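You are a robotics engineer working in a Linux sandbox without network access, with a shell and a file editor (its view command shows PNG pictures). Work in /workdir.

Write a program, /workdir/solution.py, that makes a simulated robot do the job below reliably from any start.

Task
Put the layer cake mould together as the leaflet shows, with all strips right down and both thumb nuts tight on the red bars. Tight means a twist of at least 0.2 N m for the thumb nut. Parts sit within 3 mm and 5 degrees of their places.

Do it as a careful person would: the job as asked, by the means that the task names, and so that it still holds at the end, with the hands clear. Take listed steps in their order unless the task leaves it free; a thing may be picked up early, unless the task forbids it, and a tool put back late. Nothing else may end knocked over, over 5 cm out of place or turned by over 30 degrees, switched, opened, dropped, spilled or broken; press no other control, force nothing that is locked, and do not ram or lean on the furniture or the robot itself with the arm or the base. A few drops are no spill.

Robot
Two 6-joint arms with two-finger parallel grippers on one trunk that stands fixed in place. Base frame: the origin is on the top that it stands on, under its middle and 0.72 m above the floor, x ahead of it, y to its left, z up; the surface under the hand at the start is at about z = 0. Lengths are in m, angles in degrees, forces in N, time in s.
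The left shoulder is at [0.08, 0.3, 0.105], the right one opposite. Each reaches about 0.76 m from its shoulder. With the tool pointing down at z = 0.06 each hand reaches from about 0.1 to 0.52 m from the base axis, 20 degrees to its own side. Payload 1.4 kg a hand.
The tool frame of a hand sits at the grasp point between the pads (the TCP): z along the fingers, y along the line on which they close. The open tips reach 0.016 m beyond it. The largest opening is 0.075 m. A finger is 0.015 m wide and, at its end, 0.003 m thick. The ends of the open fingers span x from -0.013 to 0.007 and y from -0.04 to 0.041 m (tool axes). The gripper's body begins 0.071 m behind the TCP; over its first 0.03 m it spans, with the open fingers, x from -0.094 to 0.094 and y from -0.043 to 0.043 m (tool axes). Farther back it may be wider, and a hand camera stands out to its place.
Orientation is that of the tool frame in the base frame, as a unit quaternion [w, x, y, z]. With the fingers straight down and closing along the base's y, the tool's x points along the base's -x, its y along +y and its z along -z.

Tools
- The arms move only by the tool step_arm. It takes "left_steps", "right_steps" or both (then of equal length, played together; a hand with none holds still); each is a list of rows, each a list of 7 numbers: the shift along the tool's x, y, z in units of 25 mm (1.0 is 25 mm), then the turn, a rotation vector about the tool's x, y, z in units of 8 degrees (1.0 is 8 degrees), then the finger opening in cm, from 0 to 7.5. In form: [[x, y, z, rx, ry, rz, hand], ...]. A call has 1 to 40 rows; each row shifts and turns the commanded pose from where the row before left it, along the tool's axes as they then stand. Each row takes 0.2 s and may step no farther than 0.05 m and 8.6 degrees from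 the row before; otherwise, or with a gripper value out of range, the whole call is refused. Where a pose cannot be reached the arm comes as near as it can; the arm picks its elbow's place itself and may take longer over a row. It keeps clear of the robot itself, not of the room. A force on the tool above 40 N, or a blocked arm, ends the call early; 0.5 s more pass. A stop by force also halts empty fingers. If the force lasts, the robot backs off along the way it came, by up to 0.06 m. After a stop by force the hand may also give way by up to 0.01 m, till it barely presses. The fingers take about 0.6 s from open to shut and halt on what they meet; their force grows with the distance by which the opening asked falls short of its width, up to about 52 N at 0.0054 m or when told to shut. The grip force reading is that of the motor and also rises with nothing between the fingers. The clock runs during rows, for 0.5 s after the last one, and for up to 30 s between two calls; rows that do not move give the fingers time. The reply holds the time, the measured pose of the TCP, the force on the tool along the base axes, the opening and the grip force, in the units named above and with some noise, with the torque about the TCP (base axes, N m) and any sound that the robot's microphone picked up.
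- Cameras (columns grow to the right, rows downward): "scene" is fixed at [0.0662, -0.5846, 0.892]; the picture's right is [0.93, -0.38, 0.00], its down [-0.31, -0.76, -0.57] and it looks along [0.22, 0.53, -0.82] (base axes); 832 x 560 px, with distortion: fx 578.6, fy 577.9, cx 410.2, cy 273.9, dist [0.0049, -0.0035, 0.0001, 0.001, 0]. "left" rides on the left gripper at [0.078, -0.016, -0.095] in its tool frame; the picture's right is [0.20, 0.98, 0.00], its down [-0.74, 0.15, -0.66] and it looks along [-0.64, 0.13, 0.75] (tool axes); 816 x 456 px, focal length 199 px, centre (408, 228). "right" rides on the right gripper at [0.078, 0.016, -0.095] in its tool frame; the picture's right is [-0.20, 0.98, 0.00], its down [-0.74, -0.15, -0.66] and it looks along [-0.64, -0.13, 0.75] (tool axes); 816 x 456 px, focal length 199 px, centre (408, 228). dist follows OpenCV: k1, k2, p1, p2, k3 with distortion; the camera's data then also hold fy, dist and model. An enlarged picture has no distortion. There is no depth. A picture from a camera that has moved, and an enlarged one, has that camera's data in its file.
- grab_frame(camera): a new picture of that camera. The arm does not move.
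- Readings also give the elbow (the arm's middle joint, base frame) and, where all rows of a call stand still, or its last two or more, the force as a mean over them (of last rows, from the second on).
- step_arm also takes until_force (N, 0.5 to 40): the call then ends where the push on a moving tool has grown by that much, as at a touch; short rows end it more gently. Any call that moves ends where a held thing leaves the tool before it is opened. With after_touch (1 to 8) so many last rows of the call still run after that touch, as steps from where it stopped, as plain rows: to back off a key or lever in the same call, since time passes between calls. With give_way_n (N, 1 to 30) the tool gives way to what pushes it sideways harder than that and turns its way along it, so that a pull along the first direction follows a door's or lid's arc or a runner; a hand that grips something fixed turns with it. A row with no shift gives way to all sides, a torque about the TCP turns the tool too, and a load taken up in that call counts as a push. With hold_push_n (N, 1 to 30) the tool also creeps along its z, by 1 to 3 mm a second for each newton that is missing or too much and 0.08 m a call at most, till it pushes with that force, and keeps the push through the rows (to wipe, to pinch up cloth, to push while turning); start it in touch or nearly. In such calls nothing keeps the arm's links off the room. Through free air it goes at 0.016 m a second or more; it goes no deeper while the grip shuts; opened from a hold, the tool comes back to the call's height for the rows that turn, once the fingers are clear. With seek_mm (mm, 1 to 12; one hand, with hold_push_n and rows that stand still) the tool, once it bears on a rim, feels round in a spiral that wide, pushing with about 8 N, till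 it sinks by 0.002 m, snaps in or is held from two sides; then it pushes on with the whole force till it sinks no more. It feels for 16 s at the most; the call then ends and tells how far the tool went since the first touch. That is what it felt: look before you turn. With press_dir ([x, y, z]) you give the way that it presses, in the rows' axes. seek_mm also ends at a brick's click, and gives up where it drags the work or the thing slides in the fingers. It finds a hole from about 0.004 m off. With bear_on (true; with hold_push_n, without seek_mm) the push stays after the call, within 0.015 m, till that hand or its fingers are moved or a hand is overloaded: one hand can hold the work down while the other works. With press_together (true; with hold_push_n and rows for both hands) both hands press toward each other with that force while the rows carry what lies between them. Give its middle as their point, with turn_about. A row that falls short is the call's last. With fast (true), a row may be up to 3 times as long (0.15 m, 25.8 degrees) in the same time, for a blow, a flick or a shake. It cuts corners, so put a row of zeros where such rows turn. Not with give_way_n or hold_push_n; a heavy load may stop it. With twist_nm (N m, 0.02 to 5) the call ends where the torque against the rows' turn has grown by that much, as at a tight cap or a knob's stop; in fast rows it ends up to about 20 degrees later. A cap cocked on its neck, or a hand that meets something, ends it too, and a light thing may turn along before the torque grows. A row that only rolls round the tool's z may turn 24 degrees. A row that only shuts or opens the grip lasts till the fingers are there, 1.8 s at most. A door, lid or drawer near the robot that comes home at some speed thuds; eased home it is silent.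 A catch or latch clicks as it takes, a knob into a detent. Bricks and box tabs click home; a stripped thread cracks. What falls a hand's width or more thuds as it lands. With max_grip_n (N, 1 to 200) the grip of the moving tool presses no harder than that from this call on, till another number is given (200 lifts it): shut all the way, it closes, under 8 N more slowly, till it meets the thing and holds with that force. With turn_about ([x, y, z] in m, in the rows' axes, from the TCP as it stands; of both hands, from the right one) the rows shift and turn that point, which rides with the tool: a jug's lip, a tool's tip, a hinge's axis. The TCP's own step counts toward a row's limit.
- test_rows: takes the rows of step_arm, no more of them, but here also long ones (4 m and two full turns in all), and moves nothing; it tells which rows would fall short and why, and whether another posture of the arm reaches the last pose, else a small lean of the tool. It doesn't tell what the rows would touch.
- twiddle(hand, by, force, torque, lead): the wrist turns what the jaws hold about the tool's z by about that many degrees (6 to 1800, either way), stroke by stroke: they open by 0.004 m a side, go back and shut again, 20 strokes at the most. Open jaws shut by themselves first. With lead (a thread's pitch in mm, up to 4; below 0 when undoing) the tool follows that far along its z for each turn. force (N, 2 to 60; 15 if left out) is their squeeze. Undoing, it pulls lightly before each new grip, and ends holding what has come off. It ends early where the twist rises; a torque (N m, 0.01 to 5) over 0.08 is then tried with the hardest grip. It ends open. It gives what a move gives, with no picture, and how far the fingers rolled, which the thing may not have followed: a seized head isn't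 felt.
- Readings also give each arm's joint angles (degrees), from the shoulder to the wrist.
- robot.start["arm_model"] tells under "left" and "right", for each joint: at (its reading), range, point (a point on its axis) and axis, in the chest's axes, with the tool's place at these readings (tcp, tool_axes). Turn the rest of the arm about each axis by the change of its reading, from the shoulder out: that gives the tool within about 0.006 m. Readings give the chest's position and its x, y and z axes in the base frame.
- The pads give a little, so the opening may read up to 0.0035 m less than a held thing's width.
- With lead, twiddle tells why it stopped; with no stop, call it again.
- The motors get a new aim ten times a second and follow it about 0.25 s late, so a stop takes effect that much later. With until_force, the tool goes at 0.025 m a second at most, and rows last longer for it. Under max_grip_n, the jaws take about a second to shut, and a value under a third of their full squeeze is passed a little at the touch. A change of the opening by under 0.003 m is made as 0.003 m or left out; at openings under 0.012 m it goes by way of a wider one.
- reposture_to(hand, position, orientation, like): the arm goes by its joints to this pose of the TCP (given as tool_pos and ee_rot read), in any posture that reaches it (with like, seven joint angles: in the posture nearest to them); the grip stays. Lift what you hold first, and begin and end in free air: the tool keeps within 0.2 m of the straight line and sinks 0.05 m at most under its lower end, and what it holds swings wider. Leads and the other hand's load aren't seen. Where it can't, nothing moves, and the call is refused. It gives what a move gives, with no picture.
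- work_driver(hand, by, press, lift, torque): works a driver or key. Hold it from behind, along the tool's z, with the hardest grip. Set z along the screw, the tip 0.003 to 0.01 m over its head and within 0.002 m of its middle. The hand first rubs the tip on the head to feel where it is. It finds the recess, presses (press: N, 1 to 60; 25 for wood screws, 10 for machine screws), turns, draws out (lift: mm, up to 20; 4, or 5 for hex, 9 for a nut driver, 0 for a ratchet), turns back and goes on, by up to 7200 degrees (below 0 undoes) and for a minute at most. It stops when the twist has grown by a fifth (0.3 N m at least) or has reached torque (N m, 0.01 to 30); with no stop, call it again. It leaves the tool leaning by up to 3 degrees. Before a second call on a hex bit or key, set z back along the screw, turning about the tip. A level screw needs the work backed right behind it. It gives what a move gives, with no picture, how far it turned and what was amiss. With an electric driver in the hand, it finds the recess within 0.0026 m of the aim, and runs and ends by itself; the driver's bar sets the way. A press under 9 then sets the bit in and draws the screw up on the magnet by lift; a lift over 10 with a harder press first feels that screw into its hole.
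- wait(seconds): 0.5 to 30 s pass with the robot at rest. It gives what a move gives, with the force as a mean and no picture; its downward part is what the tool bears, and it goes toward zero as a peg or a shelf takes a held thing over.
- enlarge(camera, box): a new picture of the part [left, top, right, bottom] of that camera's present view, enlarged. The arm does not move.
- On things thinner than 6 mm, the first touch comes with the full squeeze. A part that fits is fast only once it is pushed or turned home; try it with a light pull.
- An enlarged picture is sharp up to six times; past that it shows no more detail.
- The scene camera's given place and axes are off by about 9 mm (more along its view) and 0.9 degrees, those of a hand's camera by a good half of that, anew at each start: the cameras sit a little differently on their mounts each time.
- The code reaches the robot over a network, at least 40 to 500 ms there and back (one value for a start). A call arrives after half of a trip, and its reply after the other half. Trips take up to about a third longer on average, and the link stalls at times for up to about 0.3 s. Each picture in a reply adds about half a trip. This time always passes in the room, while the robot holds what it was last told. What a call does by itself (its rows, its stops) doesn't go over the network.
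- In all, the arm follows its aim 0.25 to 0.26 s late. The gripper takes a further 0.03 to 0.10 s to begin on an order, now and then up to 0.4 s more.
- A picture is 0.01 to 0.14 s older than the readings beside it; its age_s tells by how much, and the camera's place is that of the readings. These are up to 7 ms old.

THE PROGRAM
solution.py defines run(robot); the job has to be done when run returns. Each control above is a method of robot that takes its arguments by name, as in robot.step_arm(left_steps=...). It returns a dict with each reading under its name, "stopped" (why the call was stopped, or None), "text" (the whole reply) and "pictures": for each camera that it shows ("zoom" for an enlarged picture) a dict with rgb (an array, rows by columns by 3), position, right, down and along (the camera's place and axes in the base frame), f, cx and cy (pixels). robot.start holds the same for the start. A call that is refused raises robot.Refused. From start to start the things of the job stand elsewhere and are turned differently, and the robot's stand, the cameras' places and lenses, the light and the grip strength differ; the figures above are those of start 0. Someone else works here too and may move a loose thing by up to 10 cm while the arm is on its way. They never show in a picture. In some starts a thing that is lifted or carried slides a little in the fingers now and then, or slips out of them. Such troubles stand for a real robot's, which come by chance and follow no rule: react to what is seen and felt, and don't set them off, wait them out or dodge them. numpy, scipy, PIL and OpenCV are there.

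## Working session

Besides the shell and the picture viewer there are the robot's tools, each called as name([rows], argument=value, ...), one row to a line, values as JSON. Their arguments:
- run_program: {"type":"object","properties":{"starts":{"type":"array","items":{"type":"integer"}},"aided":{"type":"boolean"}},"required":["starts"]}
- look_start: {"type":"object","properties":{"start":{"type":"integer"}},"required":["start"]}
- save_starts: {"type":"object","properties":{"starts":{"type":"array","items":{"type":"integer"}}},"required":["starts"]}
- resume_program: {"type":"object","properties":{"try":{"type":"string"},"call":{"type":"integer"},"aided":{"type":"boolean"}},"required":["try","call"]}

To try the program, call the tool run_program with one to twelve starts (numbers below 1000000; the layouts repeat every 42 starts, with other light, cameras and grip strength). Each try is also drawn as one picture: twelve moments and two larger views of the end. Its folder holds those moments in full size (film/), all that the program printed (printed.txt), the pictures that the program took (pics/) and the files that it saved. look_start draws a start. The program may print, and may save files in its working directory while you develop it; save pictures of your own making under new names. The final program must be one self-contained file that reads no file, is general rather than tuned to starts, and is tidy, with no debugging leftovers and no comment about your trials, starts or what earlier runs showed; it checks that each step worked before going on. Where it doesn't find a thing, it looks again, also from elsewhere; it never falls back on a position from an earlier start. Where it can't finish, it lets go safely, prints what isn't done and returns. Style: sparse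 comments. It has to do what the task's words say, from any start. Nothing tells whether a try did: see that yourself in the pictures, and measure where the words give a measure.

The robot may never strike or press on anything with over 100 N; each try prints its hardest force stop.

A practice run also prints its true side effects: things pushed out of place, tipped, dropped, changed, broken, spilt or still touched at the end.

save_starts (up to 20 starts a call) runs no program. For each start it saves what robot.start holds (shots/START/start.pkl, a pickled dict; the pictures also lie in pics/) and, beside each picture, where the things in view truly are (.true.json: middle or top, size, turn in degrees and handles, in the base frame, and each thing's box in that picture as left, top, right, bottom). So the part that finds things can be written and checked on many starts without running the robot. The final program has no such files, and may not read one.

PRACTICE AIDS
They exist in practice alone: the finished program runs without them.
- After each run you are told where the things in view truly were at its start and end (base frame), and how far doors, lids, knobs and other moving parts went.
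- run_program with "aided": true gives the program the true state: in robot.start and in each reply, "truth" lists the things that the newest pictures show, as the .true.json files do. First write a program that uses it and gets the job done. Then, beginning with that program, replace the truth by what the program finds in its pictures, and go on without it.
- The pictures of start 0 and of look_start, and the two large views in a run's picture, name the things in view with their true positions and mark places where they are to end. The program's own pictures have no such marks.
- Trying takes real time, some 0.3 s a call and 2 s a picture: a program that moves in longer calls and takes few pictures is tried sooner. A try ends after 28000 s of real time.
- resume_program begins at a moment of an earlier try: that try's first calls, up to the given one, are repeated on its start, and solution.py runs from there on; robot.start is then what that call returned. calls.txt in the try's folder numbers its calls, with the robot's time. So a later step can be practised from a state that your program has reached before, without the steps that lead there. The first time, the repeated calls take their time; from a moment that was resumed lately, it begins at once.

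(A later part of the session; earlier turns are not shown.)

```bash
cd /workdir/dev; ls; wc -l parts/*; cat parts/h_job.py
```

```text
__pycache__
base.py
build.sh
core.py
ed.py
harness.py
parts
parts_v1
sum.sh
vis.py
   82 parts/a_geometry.py
  168 parts/b_shapes.py
   95 parts/c_belief.py
  231 parts/d_vision.py
  249 parts/e_arm.py
  197 parts/f_bench.py
  221 parts/g_plan.py
  378 parts/h_job.py
 1621 total
# The job

SLIDE = spread(0.7, 0.05, 0.7, 0.15, 0.7, 0.05)   # of a part in the fingers
CREEP = spread(0.4, 0.4, 0, 0, 0, 0.15)           # of a thing on the table
SLIP = spread(5, 0.1, 5, 0.3, 9, 0.1)             # the same, when it slides in earnest
PITCH, TWIST = 1.25, 0.38                         # the studs' thread; N m to tighten to


class Job(Planner):
    def __init__(self, robot):
        super().__init__(robot)
        self.done = {}

    def look(self, camera, box=None):
        return self.hide_fingers(self.view(camera, box))

    def travel(self, hand, goal):
        """Takes the hand over everything to above the goal posture."""
        up, across = self.route(hand, goal)
        if abs(up[-1] - up[0]).max() > DEG:
            hand.follow(up, 25 if up[0, 2] > 55 * DEG else 8)
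        for q in across:
            hand.swing(q)
        hand.follow(across[-1:])

    def descend(self, hand, goal):
        """Comes down from above to the goal pose."""
        q, miss = hand.angles(goal, hand.arm.q, slack=2 * DEG)
        if miss > 2:
            raise Trouble(f"the {hand.side} arm can't reach")
        if norm(hand.miss(self.column(hand, q, hand.tool.world()[2, 3])[-1])[:3]) > 20:
            self.travel(hand, q)
        hand.follow(self.column(hand, q, hand.tool.world()[2, 3])[::-1], 10)

    def park(self, hand):
        if abs(hand.arm.q - PARKED).max() > 5 * DEG:
            self.travel(hand, PARKED)

    def use(self, hand):
        self.active, self.watcher = hand, None
        self.park(self.other(hand))

    def tour(self, hand, points, count):
        """Views of these points from as many different postures."""
        self.use(hand)
        used = []
        for _ in range(count):
            seen, eyes = self.sight(hand, points, PARKED)
            worth = seen - norm(eyes - points.mean(0), axis=1) / 1500
            for posture in used:
                worth -= 0.4 * np.exp(-(norm(LOOKOUTS - posture, axis=1) / (50 * DEG)) ** 2)
            used.append(self.lookout(hand, worth, PARKED))
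            self.travel(hand, used[-1])
            if not hand.calibrated and hand.gap > 70:
                hand.calibrated = self.fit_fingers(hand)
            yield self.look(hand.camera)

    def watch(self, hand, goal, base):
        """Sends the other hand to look on from the side, for one camera tells depth badly."""
        other, tool = self.other(hand), hand.poses(goal)
        part = mapped(tool @ hand.held.value, hand.held.shape.points[::10])
        seen, eyes = self.sight(other, part, goal)
        ground = self.sight(other, mapped(base.world(), base.shape.patches[0][0][::3]), goal)[0]
        rays = part.mean(0) - eyes
        distances = norm(rays, axis=1)
        worth = seen * (1 + 0.7 * abs(rays @ tool[:3, 1]) / distances) + ground - distances / 700
        with suppress(Trouble):
            self.travel(other, self.lookout(other, worth, goal))
            self.watcher = other if self.confirm(self.look(other.camera), base) else None

    def look_down(self):
        for hand in self.hands:
            self.park(hand)
        self.overview = self.look(self.scene)
        self.scan(self.overview)

    def survey(self):
        self.look_down()
        for hand in self.hands:
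            hand.calibrated = self.fit_fingers(hand)
            place = self.plate.world() if self.plate.known() else self.plate.last
            for view in self.tour(hand, mapped(place, PLATE.patches[0][0]), 4):
                self.scan(view)

    def find(self, body):
        """Looks for a thing from above, then with the hands where it was, then all over the table."""
        if not body.known():
            self.look_down()
        areas = [body.last[:3, 3] + circle(100, 0, 12), *(circle(150, 0, 12) + (400, y, 0) for y in (300, -300, 0))]
        for points in areas:
            for hand in sorted(self.hands, key=lambda hand: norm(hand.arm.stand[:3, 3] - points.mean(0))):
                if not body.known():
                    for view in self.tour(hand, points, 2):
                        self.scan(view)
        if not body.known():
            raise Trouble(f"the {body.shape.name} is not to be found")

    def check(self, hand, base):
        """Looks at the base, which must be where it is thought to be, and at what is held."""
        views, fit, part = [self.look(hand.camera)], None, hand.held
        if part and not hand.holds(KINDS[part.shape].width):
            raise Trouble(f"the {part.shape.name} has slipped out")
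        if base:
            base.loosen(CREEP)
            fit = self.confirm(views[0], base)
            if not fit:
                base.loosen(ON_TABLE * (0.5, 0.5, 0, 0, 0, 0.5))
                hand.arm.loosen(np.full(12, 0.3 * DEG))
                fit = self.confirm(views[0], base)
            if not fit:
                base.forget()
                self.search(views[0], base)
                raise Trouble(f"the {base.shape.name} is not where it was")
        if self.watcher:
            points = np.vstack([mapped(body.world(), body.shape.points) for body in (base, part) if body])
            view = self.look(self.watcher.camera, self.watcher.camera.box_around(points))
            views += [view] if self.confirm(view, base) else []
        if part and not self.track(views, part, SLIDE, SLIP):
            raise Trouble(f"the {part.shape.name} can't be made out in the fingers")
        return fit, views

    def pick(self, hand, part, grip):
        kind, base = KINDS[part.shape], part.parent or part
        depth = part.shape.height - kind.z + 8
        self.use(hand)
        self.travel(hand, hand.angles(raised(part.world() @ grip, depth)[0])[0])
        hand.opening = kind.opening
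        self.check(hand, base)
        self.descend(hand, raised(part.world() @ grip, depth)[0])
        fit, _ = self.check(hand, base)
        if fit.support(part) < 0.4:
            raise Trouble(f"the {part.shape.name} is not where it was")
        hand.settle(raised(part.world() @ grip, depth)[0], 3)
        path = hand.straight(part.world() @ grip)
        if hand.follow(path, 5, free=False) or norm(hand.miss(path[-1])[:3]) > 6:
            raise Trouble(f"the fingers don't get down to the {part.shape.name}")
        hand.grip(0)
        if not hand.holds(kind.width):
            hand.grip(kind.opening)
            raise Trouble(f"the fingers missed the {part.shape.name}")
        part.attach(hand.tool)
        hand.held, part.handled = part, True
        part.loosen(spread(0.5, 1, 0.5, 2, 0.5, 1.5))
        rows = [1, 3, 5]
        self.belief.measure((adjoint(part.value) @ part.jacobian_from(hand.tool))[rows],
                            -untwist(part.value @ grip)[rows], (0.2, 0.7 * DEG, 0.3 * DEG))
        hand.follow(hand.straight(raised(hand.tool.world(), kind.rise)[0]), 6)

    def aim(self, hand, place, height):
        """The tool's pose that holds its part so high over the place."""
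        return raised(place.world(), height)[0] @ inv(hand.held.value)

    def offset(self, part, place):
        """How the part lies against the place, in the place's axes, whichever way round it is."""
        offsets = untwist(inv(place.world()) @ part.world() @ KINDS[part.shape].turns)
        return offsets[abs(offsets[:, 5]).argmin()]

    def seated(self, part, place):
        """A groove is too shallow to tell by height alone, so a long strip must lie true in it."""
        x, y, z, roll, pitch, yaw = self.offset(part, place)
        if part.shape is LONG and place.base is self.plate and (abs(x) > 2 or abs(y) + 100 * abs(yaw) > 1.5):
            return False
        return np.hypot(x, y) < 6 and z < rest(part, place) + 3 and np.hypot(roll, pitch) < 5 * DEG

    def line_up(self, hand, place, hover):
        for _ in range(2):
            hand.settle(self.aim(hand, place, hover), 1)
            self.check(hand, place.base)
            if norm(self.offset(hand.held, place)[:2]) < 1.5:
                break

    def lower(self, hand, place):
        """Lowers the part by stages until it sinks no more or is pushed aside, and pushes it home."""
        height, floor = self.offset(hand.held, place)[2], rest(hand.held, place)
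        for _ in range(8):
            down = height < floor + 3
            goal = height - 8 if down else max(height - 14, floor - 2)
            hand.follow(hand.straight(self.aim(hand, place, goal)), 2.5, free=False)
            before, (x, y, height) = height, self.offset(hand.held, place)[:3]
            self.note("lowered", hand, hand.held, place)
            if height > before - (3 if down else 1.5) or np.hypot(x, y) > 3:
                break

    def put(self, hand, place):
        part, grip = hand.held, hand.held.value
        kind = KINDS[part.shape]
        hover = kind.hover if place.base else kind.rise
        self.use(hand)
        goal = hand.angles(self.aim(hand, place, hover))[0]
        self.travel(hand, goal)
        if place.base:
            self.watch(hand, goal, place.base)
        self.check(hand, place.base)
        shift = np.zeros(2)
        for attempt in range(6):
            slide = untwist(inv(grip) @ part.value)
            if norm(slide[:3]) > 4 or norm(slide[3:]) > 5 * DEG:
                raise Trouble(f"the {part.shape.name} has slid in the fingers")
            trial = Place(place.base, place.value @ upright(*shift))
            if attempt == 0:
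                self.descend(hand, self.aim(hand, place, hover))
            if place.base:
                self.line_up(hand, trial, hover)
            self.lower(hand, trial)
            self.check(hand, place.base)
            self.note("seen", hand, part, place)
            if not place.base or self.seated(part, place):
                return self.release(hand, place)
            miss = self.offset(part, place)[:2]
            shift = np.clip(shift - 0.5 * miss + 0.8 * (attempt > 0) * circle(1, 0, 3)[attempt % 3, :2], -1.8, 1.8)
            hand.follow(hand.straight(self.aim(hand, place, hover + 1)), 6)
        raise Trouble(f"the {part.shape.name} does not go in")

    def release(self, hand, place):
        part = hand.held
        kind = KINDS[part.shape]
        hand.relax()
        hand.grip(kind.opening)
        part.attach(place.base)
        hand.held = None
        part.loosen(SETTLING)
        resting = self.offset(part, place) - (0, 0, rest(part, place), 0, 0, 0)
        axes = (inv(part.world()) @ place.world())[:3, :3]
        self.belief.measure(np.kron(np.eye(2), axes.T) @ part.jacobian_from(place.base), -resting,
                            kind.play if place.base else ON_TABLE)
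        hand.follow(hand.straight(raised(hand.tool.world(), part.shape.height - kind.z + 8)[0]), 6)
        if not place.base:
            self.check(hand, part)
        elif not self.track(self.check(hand, place.base)[1], part, 0 * SETTLING, 3 * SETTLING):
            part.forget()
            raise Trouble(f"the {part.shape.name} did not stay")
        self.note("released", hand, part, place)

    def note(self, *arguments):
        pass

    def install(self, part, place):
        """Moves a part until it sits in its place."""
        for _ in range(4):
            for body in (self.plate, part.parent if isinstance(part.parent, Body) else part):
                self.find(body)
            if part.parent is self.plate and self.seated(part, place):
                return
            move = self.plan(part, place)
            if not move.hand.held:
                self.pick(move.hand, part, move.grip)
            self.put(move.hand, move.place)
        raise Trouble(f"the {part.shape.name} does not stay in its place")

    def recover(self):
        """Takes stock after a step that went wrong."""
        if self.active:
            self.setbacks.append(self.active.tool.world())
        for hand in self.hands:
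            hand.relax()
            if hand.held and not hand.holds(KINDS[hand.held.shape].width):
                hand.held.forget()
                hand.held = None
            if not hand.held and hand.opening == 0:
                hand.grip(hand.gap + 15)

    def persist(self, step, *arguments):
        """Tries a step again and again."""
        for _ in range(6):
            try:
                return step(*arguments)
            except (Trouble, self.robot.Refused) as trouble:
                print("Once more:", trouble)
                self.recover()
        return step(*arguments)

    def screw(self, nut, place):
        """Turns a nut down stroke by stroke until the twist twice stops the hand."""
        hand, grips = self.stroke(nut, place)
        feed = np.linspace(0, PITCH * (len(grips) - 1) / 36, len(grips))

        def path():
            height = np.clip(self.offset(nut, place)[2], 0, 8)
            return hand.angles(upright(z=np.maximum(height - feed, 0)) @ place.world() @ grips)[0]

        self.use(hand)
        hand.opening = KINDS[NUT].opening
        self.travel(hand, path()[len(grips) // 2])
        self.check(hand, self.plate)
        self.descend(hand, raised(hand.poses(path()[len(grips) // 2]), 4)[0])
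        stops = 0
        for _ in range(int(10 / feed[-1]) + 4):
            back = path()
            hand.follow(back[norm(back - hand.arm.q, axis=1).argmin()::-1], turn=15)
            nut.loosen(spread(0.1, 0.1, 1, 0.2, 0.2, 0))
            self.check(hand, self.plate)
            self.note("stroke", hand, nut, place)
            forth = path()
            hand.settle(hand.poses(forth[0]), 2.5)
            hand.grip(0)
            gripped = hand.holds(KINDS[NUT].width)
            stopped = gripped and hand.follow(forth, turn=3 if stops else 7.5, free=False, twist_nm=TWIST)
            if stopped:
                hand.relax()
            hand.grip(KINDS[NUT].opening)
            stops = stops + 1 if stopped and "torque" in stopped else 0
            if stops > 1 and self.offset(nut, place)[2] < 1.5:
                hand.follow(hand.straight(raised(hand.tool.world(), 12)[0]), 6)
                return
        raise Trouble("a thumb nut does not get tight")

    def next_part(self, parts, places):
        """The part and the place to do next; the hardest comes first, while there is most room."""
        for body in (self.plate, *(part.parent or part for part in parts)):
            self.find(body)
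        costs = np.array([[self.transfer(part, part.world(), place).cost for place in places] for part in parts])
        rows, columns = linear_sum_assignment(np.minimum(costs, 20))
        hardest = costs[rows, columns].argmax()
        return parts.pop(rows[hardest]), places.pop(columns[hardest])

    def assemble(self):
        self.persist(self.survey)
        for parts in map(list, (self.longs, self.crosses, self.bars, self.nuts)):
            places = list(self.places[parts[0].shape])
            while parts:
                part, place = self.persist(self.next_part, parts, places)
                self.persist(self.install, part, place)
                if part.shape is NUT:
                    self.persist(self.screw, part, place)
                self.done[part] = place
        self.persist(self.inspect)

    def inspect(self):
        """Looks the mould over from several sides; only parts that sit true stay counted as done."""
        self.find(self.plate)
        for part in self.done:
            part.loosen(SETTLING)
        points = mapped(self.plate.world(), border(100, 80, 50))
        fits = [self.confirm(view, self.plate) for hand in self.hands for view in self.tour(hand, points, 2)]
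        if not any(fits):
            self.plate.forget()
            raise Trouble("the mould can't be made out")
        for part, place in list(self.done.items()):
            offset, support = self.offset(part, place), max(fit.support(part) for fit in fits if fit)
            self.note("inspected %.2f" % support, self.active, part, place)
            if support < 0.4 or norm(offset[:3]) > 3 or norm(offset[3:5 if part.shape is NUT else 6]) > 5 * DEG:
                del self.done[part]

    def let_go(self, hand):
        """Sets down what the hand holds: on a stand, on the table or else right where it is."""
        part = hand.held
        for places in (self.stands(part), self.clearings(part)):
            with suppress(Trouble, self.robot.Refused):
                move = cheapest(self.transfer(part, None, place) for place in places)
                if hand.held and move.cost < np.inf:
                    self.put(hand, move.place)
        if hand.held:
            with suppress(Trouble, self.robot.Refused):
                hand.follow(hand.straight(raised(hand.tool.world(), -part.world()[2, 3])[0]), 5, free=False, until_force=12)
            hand.grip(KINDS[part.shape].opening)
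            hand.held = None

    def finish(self):
        """Gets the hands clear and tells what is not done."""
        for hand in sorted(self.hands, key=lambda hand: hand is not self.active):
            with suppress(Trouble, self.robot.Refused):
                if hand.held:
                    self.let_go(hand)
                self.park(hand)
        for parts in (self.longs, self.crosses, self.bars, self.nuts):
            missing = len(set(parts) - set(self.done))
            if missing:
                print(f"Not done: {missing} of the {len(parts)} {parts[0].shape.name}s.")


def run(robot):
    job = Job(robot)
    try:
        job.assemble()
    except (Trouble, robot.Refused) as trouble:
        print("Giving up:", trouble)
    finally:
        job.finish()
```

```bash
cd /workdir/dev; cat parts/e_arm.py parts/g_plan.py
```

```text
# Arms

JOINTS = [0, 1, 3, 4, 5, 6]
FRICTION = np.array([0.25, 0.65, 0.6, 0.35, 0.4, 0.33]) * DEG   # lag at which a joint moves
PLAY = spread(0.4, 0.4, 0.25, 0.06, 0.06, 0.08)                 # what the arm's model leaves over
PARKED = np.array([-30, -25, 113, 75, 90, 0]) * DEG
ROW = np.array([25, 25, 25, 8 * DEG, 8 * DEG, 8 * DEG])
# Spheres (x, y, z, radius) that fill the gripper's body and camera, in the tool frame.
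GRIPPER = np.array([(-44, 0, -120, 48), (-70, 22, -95, 24), (-70, -22, -95, 24), (-20, 28, -93, 24),
                    (-20, -28, -93, 24), (30, 0, -125, 25), (82, 0, -110, 30)], float)


class Linkage(Frame):
    """An arm's joints; its value holds their offsets and their droop under gravity."""

    def __init__(self, belief, start, side):
        model = start["arm_model"][side]
        points = 1000 * np.array(model["point"])[JOINTS]
        self.stand = pose(1000 * np.array(start["chest position"]) + points[0])
        sigmas = np.array([3, 2, 2, 3, 1.5, 3.5, 0, 0.5, 0.6, 1.5, 0.5, 0]) * DEG
        super().__init__(belief, np.zeros(12), sigmas, Frame(belief, self.stand, spread(4, 4, 3, 0.9, 0.9, 0)))
        self.points, self.axes = points - points[0], np.array(model["axis"])[JOINTS]
        self.axes /= norm(self.axes, axis=1, keepdims=True)
        self.screws = np.zeros((6, 4, 4))
        self.screws[:, :3, :3] = np.cross(np.eye(3), self.axes[:, None])
        self.screws[:, :3, 3] = np.cross(self.points, self.axes)
        self.zero = np.array(model["at"])[JOINTS] * DEG
        self.q = self.zero.copy()
        self.tip = pose(1000 * np.array(model["tcp"]) - points[0],
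                        rotation(rotvec(np.array(model["tool_axes"]).T)))
        self.low, self.high = (np.array(model["range"])[JOINTS] + (5, -5)).T * DEG
        self.low[2] = 38 * DEG   # near a straight elbow the readings mislead

    def chain(self, q, base):
        """The tool's pose, the joints' axes and the joints' points."""
        angles = (q - self.zero)[..., None, None]
        links = np.eye(4) + np.sin(angles) * self.screws + (1 - np.cos(angles)) * (self.screws @ self.screws)
        for i in range(6):
            base = links[..., i, :, :] = base @ links[..., i, :, :]
        axes = (links[..., :3, :3] @ self.axes[..., None])[..., 0]
        return base @ self.tip, axes, mapped(links, self.points[:, None])[..., 0, :]

    def as_read(self, q):
        return self.chain(q, self.stand)

    def levers(self, q):
        tool, axes, points = self.as_read(q)
        return np.cross(axes, points - mapped(tool, GRIPPER[:1, :3]))[..., 2] / 250

    def as_built(self, q):
        return self.chain(q + self.value[:6] + self.value[6:] * self.levers(q), self.parent.world())

    def world(self):
        key = (self.q.tobytes(), self.value.tobytes(), self.parent.value.tobytes())
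        if getattr(self, "memo", [None])[0] != key:
            self.memo = key, self.as_built(self.q)[0]
        return self.memo[1]

    def freedoms(self):
        _, axes, points = self.as_built(self.q)
        J = np.c_[np.cross(points, axes), axes].T
        return np.c_[J, J * self.levers(self.q)]

    def nudge(self, errors):
        self.value = self.value + errors

    def inverse(self, goals, q, chain, lever=150.0, slack=0.0):
        """Joint angles nearest to the goals, and the miss; lever weighs turns against shifts."""
        q = np.array(np.broadcast_to(q, goals.shape[:-2] + (6,)))
        low, high = self.low - slack, self.high + slack
        for _ in range(25):
            tool, axes, points = chain(q)
            miss = np.concatenate([goals[..., :3, 3] - tool[..., :3, 3],
                                   lever * rotvec(goals[..., :3, :3] @ inv(tool[..., :3, :3]))], -1)
            J = np.concatenate([np.cross(axes, tool[..., None, :3, 3] - points), lever * axes], -1)
            for _ in range(2):
                step = solve(J @ J.swapaxes(-1, -2) + 4 * np.eye(6), J @ miss[..., None])[..., 0]
                J = J * ~((q <= low) & (step < 0) | (q >= high) & (step > 0))[..., None]
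            if abs(step).max() < 1e-5:
                break
            q = np.clip(q + step / np.maximum(1, abs(step).max(-1, keepdims=True) / 0.4), low, high)
        return q, norm(miss, axis=-1)

    def guess(self, goals):
        """A posture from which the inverse finds the goals with the elbow up."""
        reach = goals[..., :3, 3] - self.stand[:3, 3]
        q = np.zeros(goals.shape[:-2] + (6,)) + np.array([0, 25, 75, 75, 90, 0]) * DEG
        q[..., 0] = np.arctan2(reach[..., 1], reach[..., 0]) * np.sign(self.axes[0, 2])
        tool, axes, _ = self.as_read(q)
        now, then = tool[..., :3, 1], goals[..., :3, 1]
        q[..., 5] = np.arctan2((np.cross(now, then) * axes[..., 5, :]).sum(-1), (now * then).sum(-1))
        return np.clip(q, self.low, self.high)


class Hand:
    """Moves one arm. The command runs ahead of the joints by their sag and their friction."""

    def __init__(self, robot, belief, side):
        self.robot, self.side = robot, side
        self.arm = Linkage(belief, robot.start, side)
        self.tool = Frame(belief, np.eye(4), PLAY, self.arm)
        picture = robot.start["pictures"][side]
        mount = inv(self.arm.stand @ self.arm.tip) @ camera_pose(picture)
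        self.camera = Camera(belief, side, picture, mount, spread(4, 3.5, 5, 0.3, 0.3, 0.3), self.tool)
        self.fingers = [Body(belief, finger_shape(sign), pose((0, 37.5 * sign, 0)), parent=self.tool)
                        for sign in (-1, 1)]
        self.held, self.opening, self.calibrated = None, 75.0, False
        self.command, self.sag = self.arm.q.copy(), np.zeros(6)
        self.read(robot.start)

    def read(self, reply):
        self.gap = 1000 * reply[self.side + "_finger_gap"]
        self.force = np.array(reply[self.side + "_ft_force"])
        # The tool's place is read more finely than the angles.
        q = np.array(reply[self.side + "_joint angles"])[JOINTS] * DEG
        tool, axes, points = self.arm.as_read(q)
        J = np.cross(axes, tool[:3, 3] - points)
        miss = 1000 * np.array(reply[self.side + "_tool_pos"]) - tool[:3, 3]
        self.arrive(q + J @ solve(J.T @ J + 2e4 * np.eye(3), miss))

    def arrive(self, q):
        way = abs(q - self.arm.q).max()
        keep = np.exp(-np.sqrt(way / (5 * DEG)))
        self.tool.reset(twist(keep * untwist(self.tool.value)), PLAY, keep)
        self.arm.loosen(np.repeat([0.02 * DEG * np.sqrt(way), 0], 6))
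        self.arm.q = q

    def poses(self, q):
        return self.arm.as_built(q)[0] @ self.tool.value

    def angles(self, goals, q=None, **options):
        q = self.arm.guess(goals) if q is None else q
        return self.arm.inverse(goals @ inv(self.tool.value), q, self.arm.as_built, **options)

    def finger_points(self, opening):
        return [(points + (0, opening / 2, 0)) * (1, side, 1) for points in (FINGER, HEEL) for side in (-1, 1)]

    def spheres(self, q):
        """Centres and radii of spheres that fill the arm and the gripper's body."""
        tool, axes, points = self.arm.as_built(q)
        shares = np.linspace(0, 1, 6)[:, None]
        links = [points[..., [i], :] * (1 - shares) + points[..., [i + 1], :] * shares for i in (1, 2)]
        wrist = points[..., [4], :] + axes[..., [4], :] * [[-30], [0], [30]]
        centres = np.concatenate([*links, wrist, points[..., 5:, :], mapped(tool, GRIPPER[:, :3])], -2)
        return centres, np.r_[np.full(16, 42), GRIPPER[:, 3]]

    def call(self, control, **arguments):
        reply = getattr(self.robot, control)(**arguments)
        self.read(reply)
        if reply["stopped"]:
            self.command = self.arm.q + self.sag
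        return reply["stopped"]

    def send(self, commands, opening=None, **options):
        """Plays commanded joint angles, one to a row; returns why it stopped, if it did."""
        self.opening = self.opening if opening is None else opening
        for first in range(0, len(commands), 40):
            batch = np.array([self.command, *commands[first:first + 40]])
            poses = self.arm.as_read(batch)[0]
            rows = np.insert(untwist(inv(poses[:-1]) @ poses[1:]) / ROW, 6, self.opening / 10, axis=1)
            self.command = batch[-1]
            stopped = self.call("step_arm", **{self.side + "_steps": rows.tolist()}, **options)
            if stopped:
                return stopped
        return None

    def paced(self, commands, pace, turn=7.5):
        """The way through these commands, cut into rows of at most pace mm and turn degrees."""
        way = np.array([self.command, *commands])
        way = np.concatenate([np.linspace(a, b, 8) for a, b in zip(way, way[1:])])
        poses = self.arm.as_read(way)[0]
        steps = untwist(inv(poses[:-1]) @ poses[1:])
        rows = np.maximum(norm(steps[:, :3], axis=1) / pace, norm(steps[:, 3:], axis=1) / (turn * DEG))
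        rows = np.r_[0, np.cumsum(rows + 1e-9)]
        marks = np.linspace(0, rows[-1], int(rows[-1]) + 2)[1:]
        return np.array([np.interp(marks, rows, joint) for joint in way.T]).T

    def leading(self, path):
        """The commands under which the joints keep to the path despite their friction."""
        q, lead, commands = self.arm.q, self.command - self.sag - self.arm.q, []
        lead = np.clip(lead, -FRICTION, FRICTION)
        for target in path:
            lead = np.clip(lead + FRICTION * (target - q) / (0.1 * DEG), -FRICTION, FRICTION)
            commands.append(target + self.sag + lead)
            q = target
        return commands

    def follow(self, path, pace=25.0, turn=7.5, free=True, **options):
        """Moves along joint angles; unless free, the hand may meet something on the way."""
        commands = self.paced(self.leading(path), pace, turn)
        stopped = self.send([*commands, commands[-1]], fast=turn > 8, **options)
        if free and (stopped or abs(path[-1] - self.arm.q).max() > 2.5 * DEG):
            raise Trouble(f"the {self.side} arm was held up")
        if free:
            self.sag += 0.3 * np.clip(path[-1] - self.arm.q, -0.6 * DEG, 0.6 * DEG)
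        return stopped

    def miss(self, q):
        """How the tool, or what it holds, lies off where these joint angles would put it."""
        point = self.held.value if self.held else np.eye(4)
        return untwist(inv(self.poses(q) @ point) @ self.tool.world() @ point)

    def straight(self, goal):
        """Joint angles along a straight line from here to the goal."""
        here = self.tool.world()
        way = untwist(inv(here) @ goal)
        shares = np.linspace(0, 1, 2 + int(norm(way[:3]) / 8 + norm(way[3:]) / (5 * DEG)))[1:, None]
        path, miss = self.angles(here @ twist(shares * way), self.arm.q, slack=2 * DEG)
        if miss.max() > 2:
            raise Trouble(f"the {self.side} arm can't reach")
        return path

    def swing(self, q):
        """Goes through free air by the joints. This also tells the robot's own command anew."""
        command = self.leading([q])[0] - self.sag
        goal = self.arm.as_read(command)[0]
        try:
            stopped = self.call("reposture_to", hand=self.side, position=(goal[:3, 3] / 1000).tolist(),
                                orientation=Rotation.from_matrix(goal[:3, :3]).as_quat(scalar_first=True).tolist(),
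                                like=np.insert(command / DEG, 2, 0).tolist())
        except self.robot.Refused:
            self.follow([q])
            return
        if stopped:
            raise Trouble(f"the {self.side} arm was stopped: {stopped}")
        self.command, self.sag = command, np.zeros(6)

    def settle(self, goal, tolerance):
        """Centres the tool on the goal by fading shakes that free the joints of their friction."""
        q = self.straight(goal)[-1]
        shakes = np.outer(np.arange(7, -1, -1) / 4 * (-1) ** np.arange(8), FRICTION * (1, 1, -1, 1, 1, 1))
        for _ in range(2):
            miss = self.miss(q)
            if norm(miss[:2]) + 60 * abs(miss[5]) < tolerance:
                break
            if self.send([*self.paced([q + self.sag], 10), *(q + self.sag + shakes)]):
                raise Trouble(f"the {self.side} arm was held up")
            self.sag += 0.5 * np.clip(q - self.arm.q, -0.6 * DEG, 0.6 * DEG)

    def holds(self, width):
        return abs(self.gap - width + 1.5) < 2.6

    def relax(self):
        self.send([*self.paced([self.arm.q + self.sag], 25), self.arm.q + self.sag])

    def grip(self, opening):
        self.send([self.command] * 2, opening)


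# Planning

EASE = np.array([0, 0, 12, 5, 0, 0]) * DEG   # further margin to the limits in free air
PINCH = np.array([-0.5, 0, 13])              # where the pads meet, in the tool frame
LOOKOUTS = grid(range(-60, 91, 15), (-25, -5, 15, 30), range(52, 113, 15), (78, 55), 90, range(-105, 106, 30)) * DEG
LOOKOUTS = LOOKOUTS[abs(LOOKOUTS[:, 1:4].sum(1) - 155 * DEG) < 26 * DEG]


def grip_pose(z, offset, lean):
    """The tool's pose in a part's frame that pinches it at height z."""
    downward = np.diag([1.0, -1, -1]) @ rotation(np.multiply.outer(lean, (0, DEG, 0)))
    return upright(-offset, 0, z) @ pose(axes=downward) @ pose(-PINCH)


def raised(poses, heights):
    return upright(z=np.reshape(heights, (-1,) + (1,) * (poses.ndim - 2))) @ poses


class Kind:
    """How one kind of part is gripped, how far it is lifted out and from where it is lowered."""

    def __init__(self, width, opening, z, offsets, rise, hover, play, turns=2):
        self.width, self.opening, self.z = width, opening, z
        self.rise, self.hover, self.play = rise, hover, play
        offset, lean = grid(offsets, range(-35, 36, 5)).T
        self.grips, self.costs = grip_pose(z, offset, lean), (lean / 20) ** 2 + (offset / 40) ** 2 + 0.2 * (offset < 0)
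        self.turns = upright(yaw=np.arange(turns) * 2 * np.pi / turns)


KINDS = {LONG: Kind(5, 20, 31, (16, -16, 28, -28), 15, 10, IN_SLOT),
         CROSS: Kind(5, 20, 29, (0, 45, -45), 15, 44, IN_SLOT),
         BAR: Kind(22, 38, 7, (10, 0, -10), 10, 27, spread(0.4, 0.4, 0.15, 0.3, 0.1, 1.5)),
         NUT: Kind(30, 44, 7, (0,), 10, 17, spread(0.2, 0.2, 0.5, 0.3, 0.3, 90), 24)}


class Move(NamedTuple):
    cost: float
    hand: Hand = None
    grip: np.ndarray = None
    place: Place = None


def cheapest(moves):
    return min(moves, key=lambda move: move.cost, default=Move(np.inf))


class Planner(Bench):
    def load_points(self, hand, opening):
        """Points on the fingers and on what they hold, in the tool frame."""
        points = [*hand.finger_points(opening)]
        points += [finger.shape.points[::2] + (0, side * opening / 2, 0)
                   for finger, side in zip(hand.fingers, (-1, 1))]
        if hand.held:
            points.append(mapped(hand.held.value, hand.held.shape.points[::4]))
        return np.vstack(points)

    def room(self, hand, q, opening, ignore=(), floor=0.0, beside=None):
        """How far the arm keeps off everything else, with the other arm as it is or at beside."""
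        centres, radii = hand.spheres(q)
        points = mapped(hand.poses(q), self.load_points(hand, opening))
        centres = np.concatenate([centres[..., 3:, :], points], -2)
        radii = np.r_[radii[3:], np.zeros(points.shape[-2])]
        room = np.minimum(centres[..., 2] - floor, norm(centres[..., :2], axis=-1) - 40)
        if not self.leaflet.known():
            room = np.minimum(room, 520 - centres[..., 0])
        other = self.other(hand)
        for centre, radius in zip(*other.spheres(other.arm.q if beside is None else beside)):
            room = np.minimum(room, norm(centres - centre, axis=-1) - radius - 12)
        for body in self.bodies():
            if body not in ignore and body is not hand.held:
                local, boxes = mapped(inv(body.world()), centres), body.shape.boxes
                if body.shape not in (PLATE, LEAFLET):
                    boxes = [(boxes[:, 0].min(0), boxes[:, 1].max(0))]
                for low, high in boxes:
                    room = np.minimum(room, norm(local - np.clip(local, low, high), axis=-1))
        return (room - radii).min(-1)

    def strain(self, hand, q):
        """A cost that grows as joints near their limits."""
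        margins = np.minimum(q - hand.arm.low, hand.arm.high - q) / (np.array([20, 20, 35, 10, 20, 20]) * DEG)
        return (np.maximum(0, 1 - margins) ** 2).sum(-1)

    def rate(self, hand, goals, rise, opening, ignore):
        """The cost of working at these tool poses with a straight way up of rise."""
        q, miss = hand.angles(raised(goals, (0, rise, rise + 30)))
        costs = np.full(goals.shape[:-2], np.inf)
        fine = (miss[:2] < 0.3).all(0)
        if fine.any():
            q = q[:, fine]
            room = self.room(hand, q[0], opening, ignore, beside=PARKED)
            wide = self.room(hand, q[0], opening, set(self.bodies()) - {self.leaflet}, -99, beside=PARKED)
            tight = np.where((room < 1.5) | (wide < 8), np.inf, 1 / np.maximum(room, 1) + 15 / np.maximum(wide, 1))
            costs[fine] = self.strain(hand, q[:2]).max(0) + miss[2, fine] / 20 + tight
        for setback in self.setbacks:
            costs += 3 * np.exp(-norm(untwist(inv(setback) @ goals) / spread(*[30] * 6), axis=-1) ** 2)
        return costs

    def transfer(self, part, source, place):
        """The easiest move of a part to a place, from the pose source or, with None, as it is held."""
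        kind, moves = KINDS[part.shape], []
        ignore = [part, self.plate] if part.shape in (BAR, NUT) else [part]
        for hand in self.hands:
            if source is not None:
                grips = kind.grips
                picking = kind.costs + self.rate(hand, source @ kind.turns[:, None] @ grips,
                                                 kind.rise, kind.opening, ignore)
            elif hand.held is part:
                grips, picking = inv(part.value)[None], np.zeros((1, 1))
            else:
                continue
            held, hand.held = hand.held, None
            placing = self.rate(hand, place.world() @ kind.turns[:, None] @ grips,
                                kind.hover if place.base else kind.rise, kind.opening, ignore)
            hand.held = held
            costs = picking.min(0) + placing.min(0)
            best = costs.argmin()
            before, after = kind.turns[[picking[:, best].argmin(), placing[:, best].argmin()]]
            moves.append(Move(costs[best], hand, before @ grips[best],
                              Place(place.base, place.value @ after @ inv(before))))
        return cheapest(moves)

    def stands(self, part):
        """Free places where a part can be set down to be gripped anew."""
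        places = [] if part.shape is NUT else self.vacancies(part)
        return places if part.shape in self.slots else places + self.clearings(part)

    def clearings(self, part):
        """Places on the bare table with room for the part and the fingers."""
        x, y, yaw = grid(range(160, 460, 30), range(-420, 421, 30), (0, 45, 90, 135)[:1 + 3 * (part.shape is BAR)]).T
        spots, view = upright(x, y, 0, yaw * DEG), self.overview
        ground = grid(*np.linspace(-1, 1, 15) * (part.shape.boxes.max((0, 1))[:2, None] + 25), 0)
        labels = view.lookup(view.label, view.pixels(mapped(inv(view.camera.world()) @ spots, ground)), OTHER)
        free = (labels == TABLE).mean(1) > 0.97
        for body in set(self.bodies()) - {part}:
            local = mapped(inv(body.world()) @ spots, ground)[..., :2]
            low, high = body.shape.boxes.min((0, 1))[:2], body.shape.boxes.max((0, 1))[:2]
            free &= ~((local > low - 5) & (local < high + 5)).all(2).any(1)
        chosen = []
        for spot in sorted(spots[free], key=lambda spot: norm(spot[:2, 3] - (280, 0))):
            if all(norm(spot[:2, 3] - other[:2, 3]) > 80 or spot[0, 0] != other[0, 0] for other in chosen):
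                chosen.append(spot)
        return [Place(None, spot) for spot in chosen[:16]]

    def plan(self, part, place):
        """The next move that gets a part to its place, by way of a stand where need be."""
        source = None if any(hand.held is part for hand in self.hands) else part.world()
        moves = [self.transfer(part, source, place)]
        if source is None and mapped(inv(part.value), PINCH[None])[0, 2] > part.shape.height - 6:
            moves[0] = moves[0]._replace(cost=moves[0].cost + 8)   # held by its very edge
        if moves[0].cost > 7:
            for stand in self.stands(part):
                move = self.transfer(part, source, stand)
                if move.cost < np.inf:
                    moves.append(move._replace(cost=move.cost + 3 + self.transfer(part, stand.world(), place).cost))
        if cheapest(moves).cost == np.inf:
            raise Trouble(f"no hand can bring the {part.shape.name} to its place")
        return cheapest(moves)

    def stroke(self, nut, place):
        """The hand and its grips on a nut, turning clockwise, that make the longest stroke."""
        best = (0, None, None)
        for hand in self.hands:
            for lean in range(-30, 31, 5):
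                grips = upright(yaw=np.arange(720, 0, -10) * DEG) @ grip_pose(KINDS[NUT].z, 0, lean)
                q, miss = hand.angles(raised(place.world() @ grips, (0, 8)), slack=-EASE / 3)
                fine = (miss < 0.3).all(0)
                fine[fine] = self.room(hand, q[0, fine], KINDS[NUT].opening, self.nuts + self.bars + [self.plate],
                                       beside=PARKED) > 8
                length = 0
                for last, good in enumerate(fine):
                    length = (length + 1) * good
                    worth = length - abs(lean) / 5 + 2 * (hand is self.active)
                    if length > 3 and worth > best[0]:
                        best = worth, hand, grips[last + 1 - length:last + 1]
        if not best[0]:
            raise Trouble("no hand can turn the thumb nut")
        return best[1:]

    def column(self, hand, q, height):
        """Joint angles that take the tool straight up to this height, leaning it off the limits."""
        start = hand.poses(q)
        rise = max(0.0, height - start[2, 3])
        heights = np.linspace(0, rise, 2 + int(rise / 10))
        return hand.angles(raised(start, heights), q, lever=60.0,
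                           slack=-np.outer(np.minimum(heights / 40, 1), EASE))[0]

    def route(self, hand, goal):
        """The postures that lead straight up from here, and those across to above the goal."""
        floor = STUD_TOP + 18 + 2 * np.sqrt(hand.tool.doubt_from(None)[2, 2])
        for least, height in grid((10, 4), range(110, 260, 15)):
            up, end = self.column(hand, hand.arm.q, height), self.column(hand, goal, height)[-1]
            for retreat in (0, 12, 24, 36):
                middle = (up[-1] + end) / 2 + np.array([0, -1, 1, 0, 0, 0]) * retreat * DEG
                across = np.vstack([np.linspace(up[-1], middle, 12), np.linspace(middle, end, 12)])
                if self.room(hand, across, hand.opening, floor=floor - least).min() > least:
                    return up, [middle, end][not retreat:]
        raise Trouble(f"the {hand.side} arm has no free way")

    def sight(self, hand, points, beside):
        """For each lookout, the share of the points that the camera sees, and where the camera is."""
        cameras = hand.poses(LOOKOUTS) @ hand.camera.value
        local = mapped(inv(cameras), points)
        u, v = np.moveaxis(local[..., :2] / np.maximum(local[..., 2:], 1), -1, 0)
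        seen = (abs(u) < 1.8) & (abs(v) < 1) & ((v < -0.25) | (abs(u) > v + 0.8))
        eyes = cameras[:, None, :3, 3]
        rays = points - eyes
        for centre, radius in zip(*self.other(hand).spheres(beside)):
            shares = np.clip(((centre - eyes) * rays).sum(-1) / (rays * rays).sum(-1), 0, 1)
            seen &= norm(eyes + shares[..., None] * rays - centre, axis=-1) > radius
        return seen.mean(1), eyes[:, 0]

    def lookout(self, hand, worth, beside):
        """The lookout of the greatest worth that has room and can be got to."""
        q = LOOKOUTS[np.argsort(-worth)[:400]]
        for posture in (beside, self.other(hand).arm.q):
            q = q[self.room(hand, q, hand.opening, floor=STUD_TOP, beside=posture) > 40]
        for posture in q[:6]:
            with suppress(Trouble):
                self.route(hand, posture)
                return posture
        raise Trouble(f"the {hand.side} arm has no room to look from")
```

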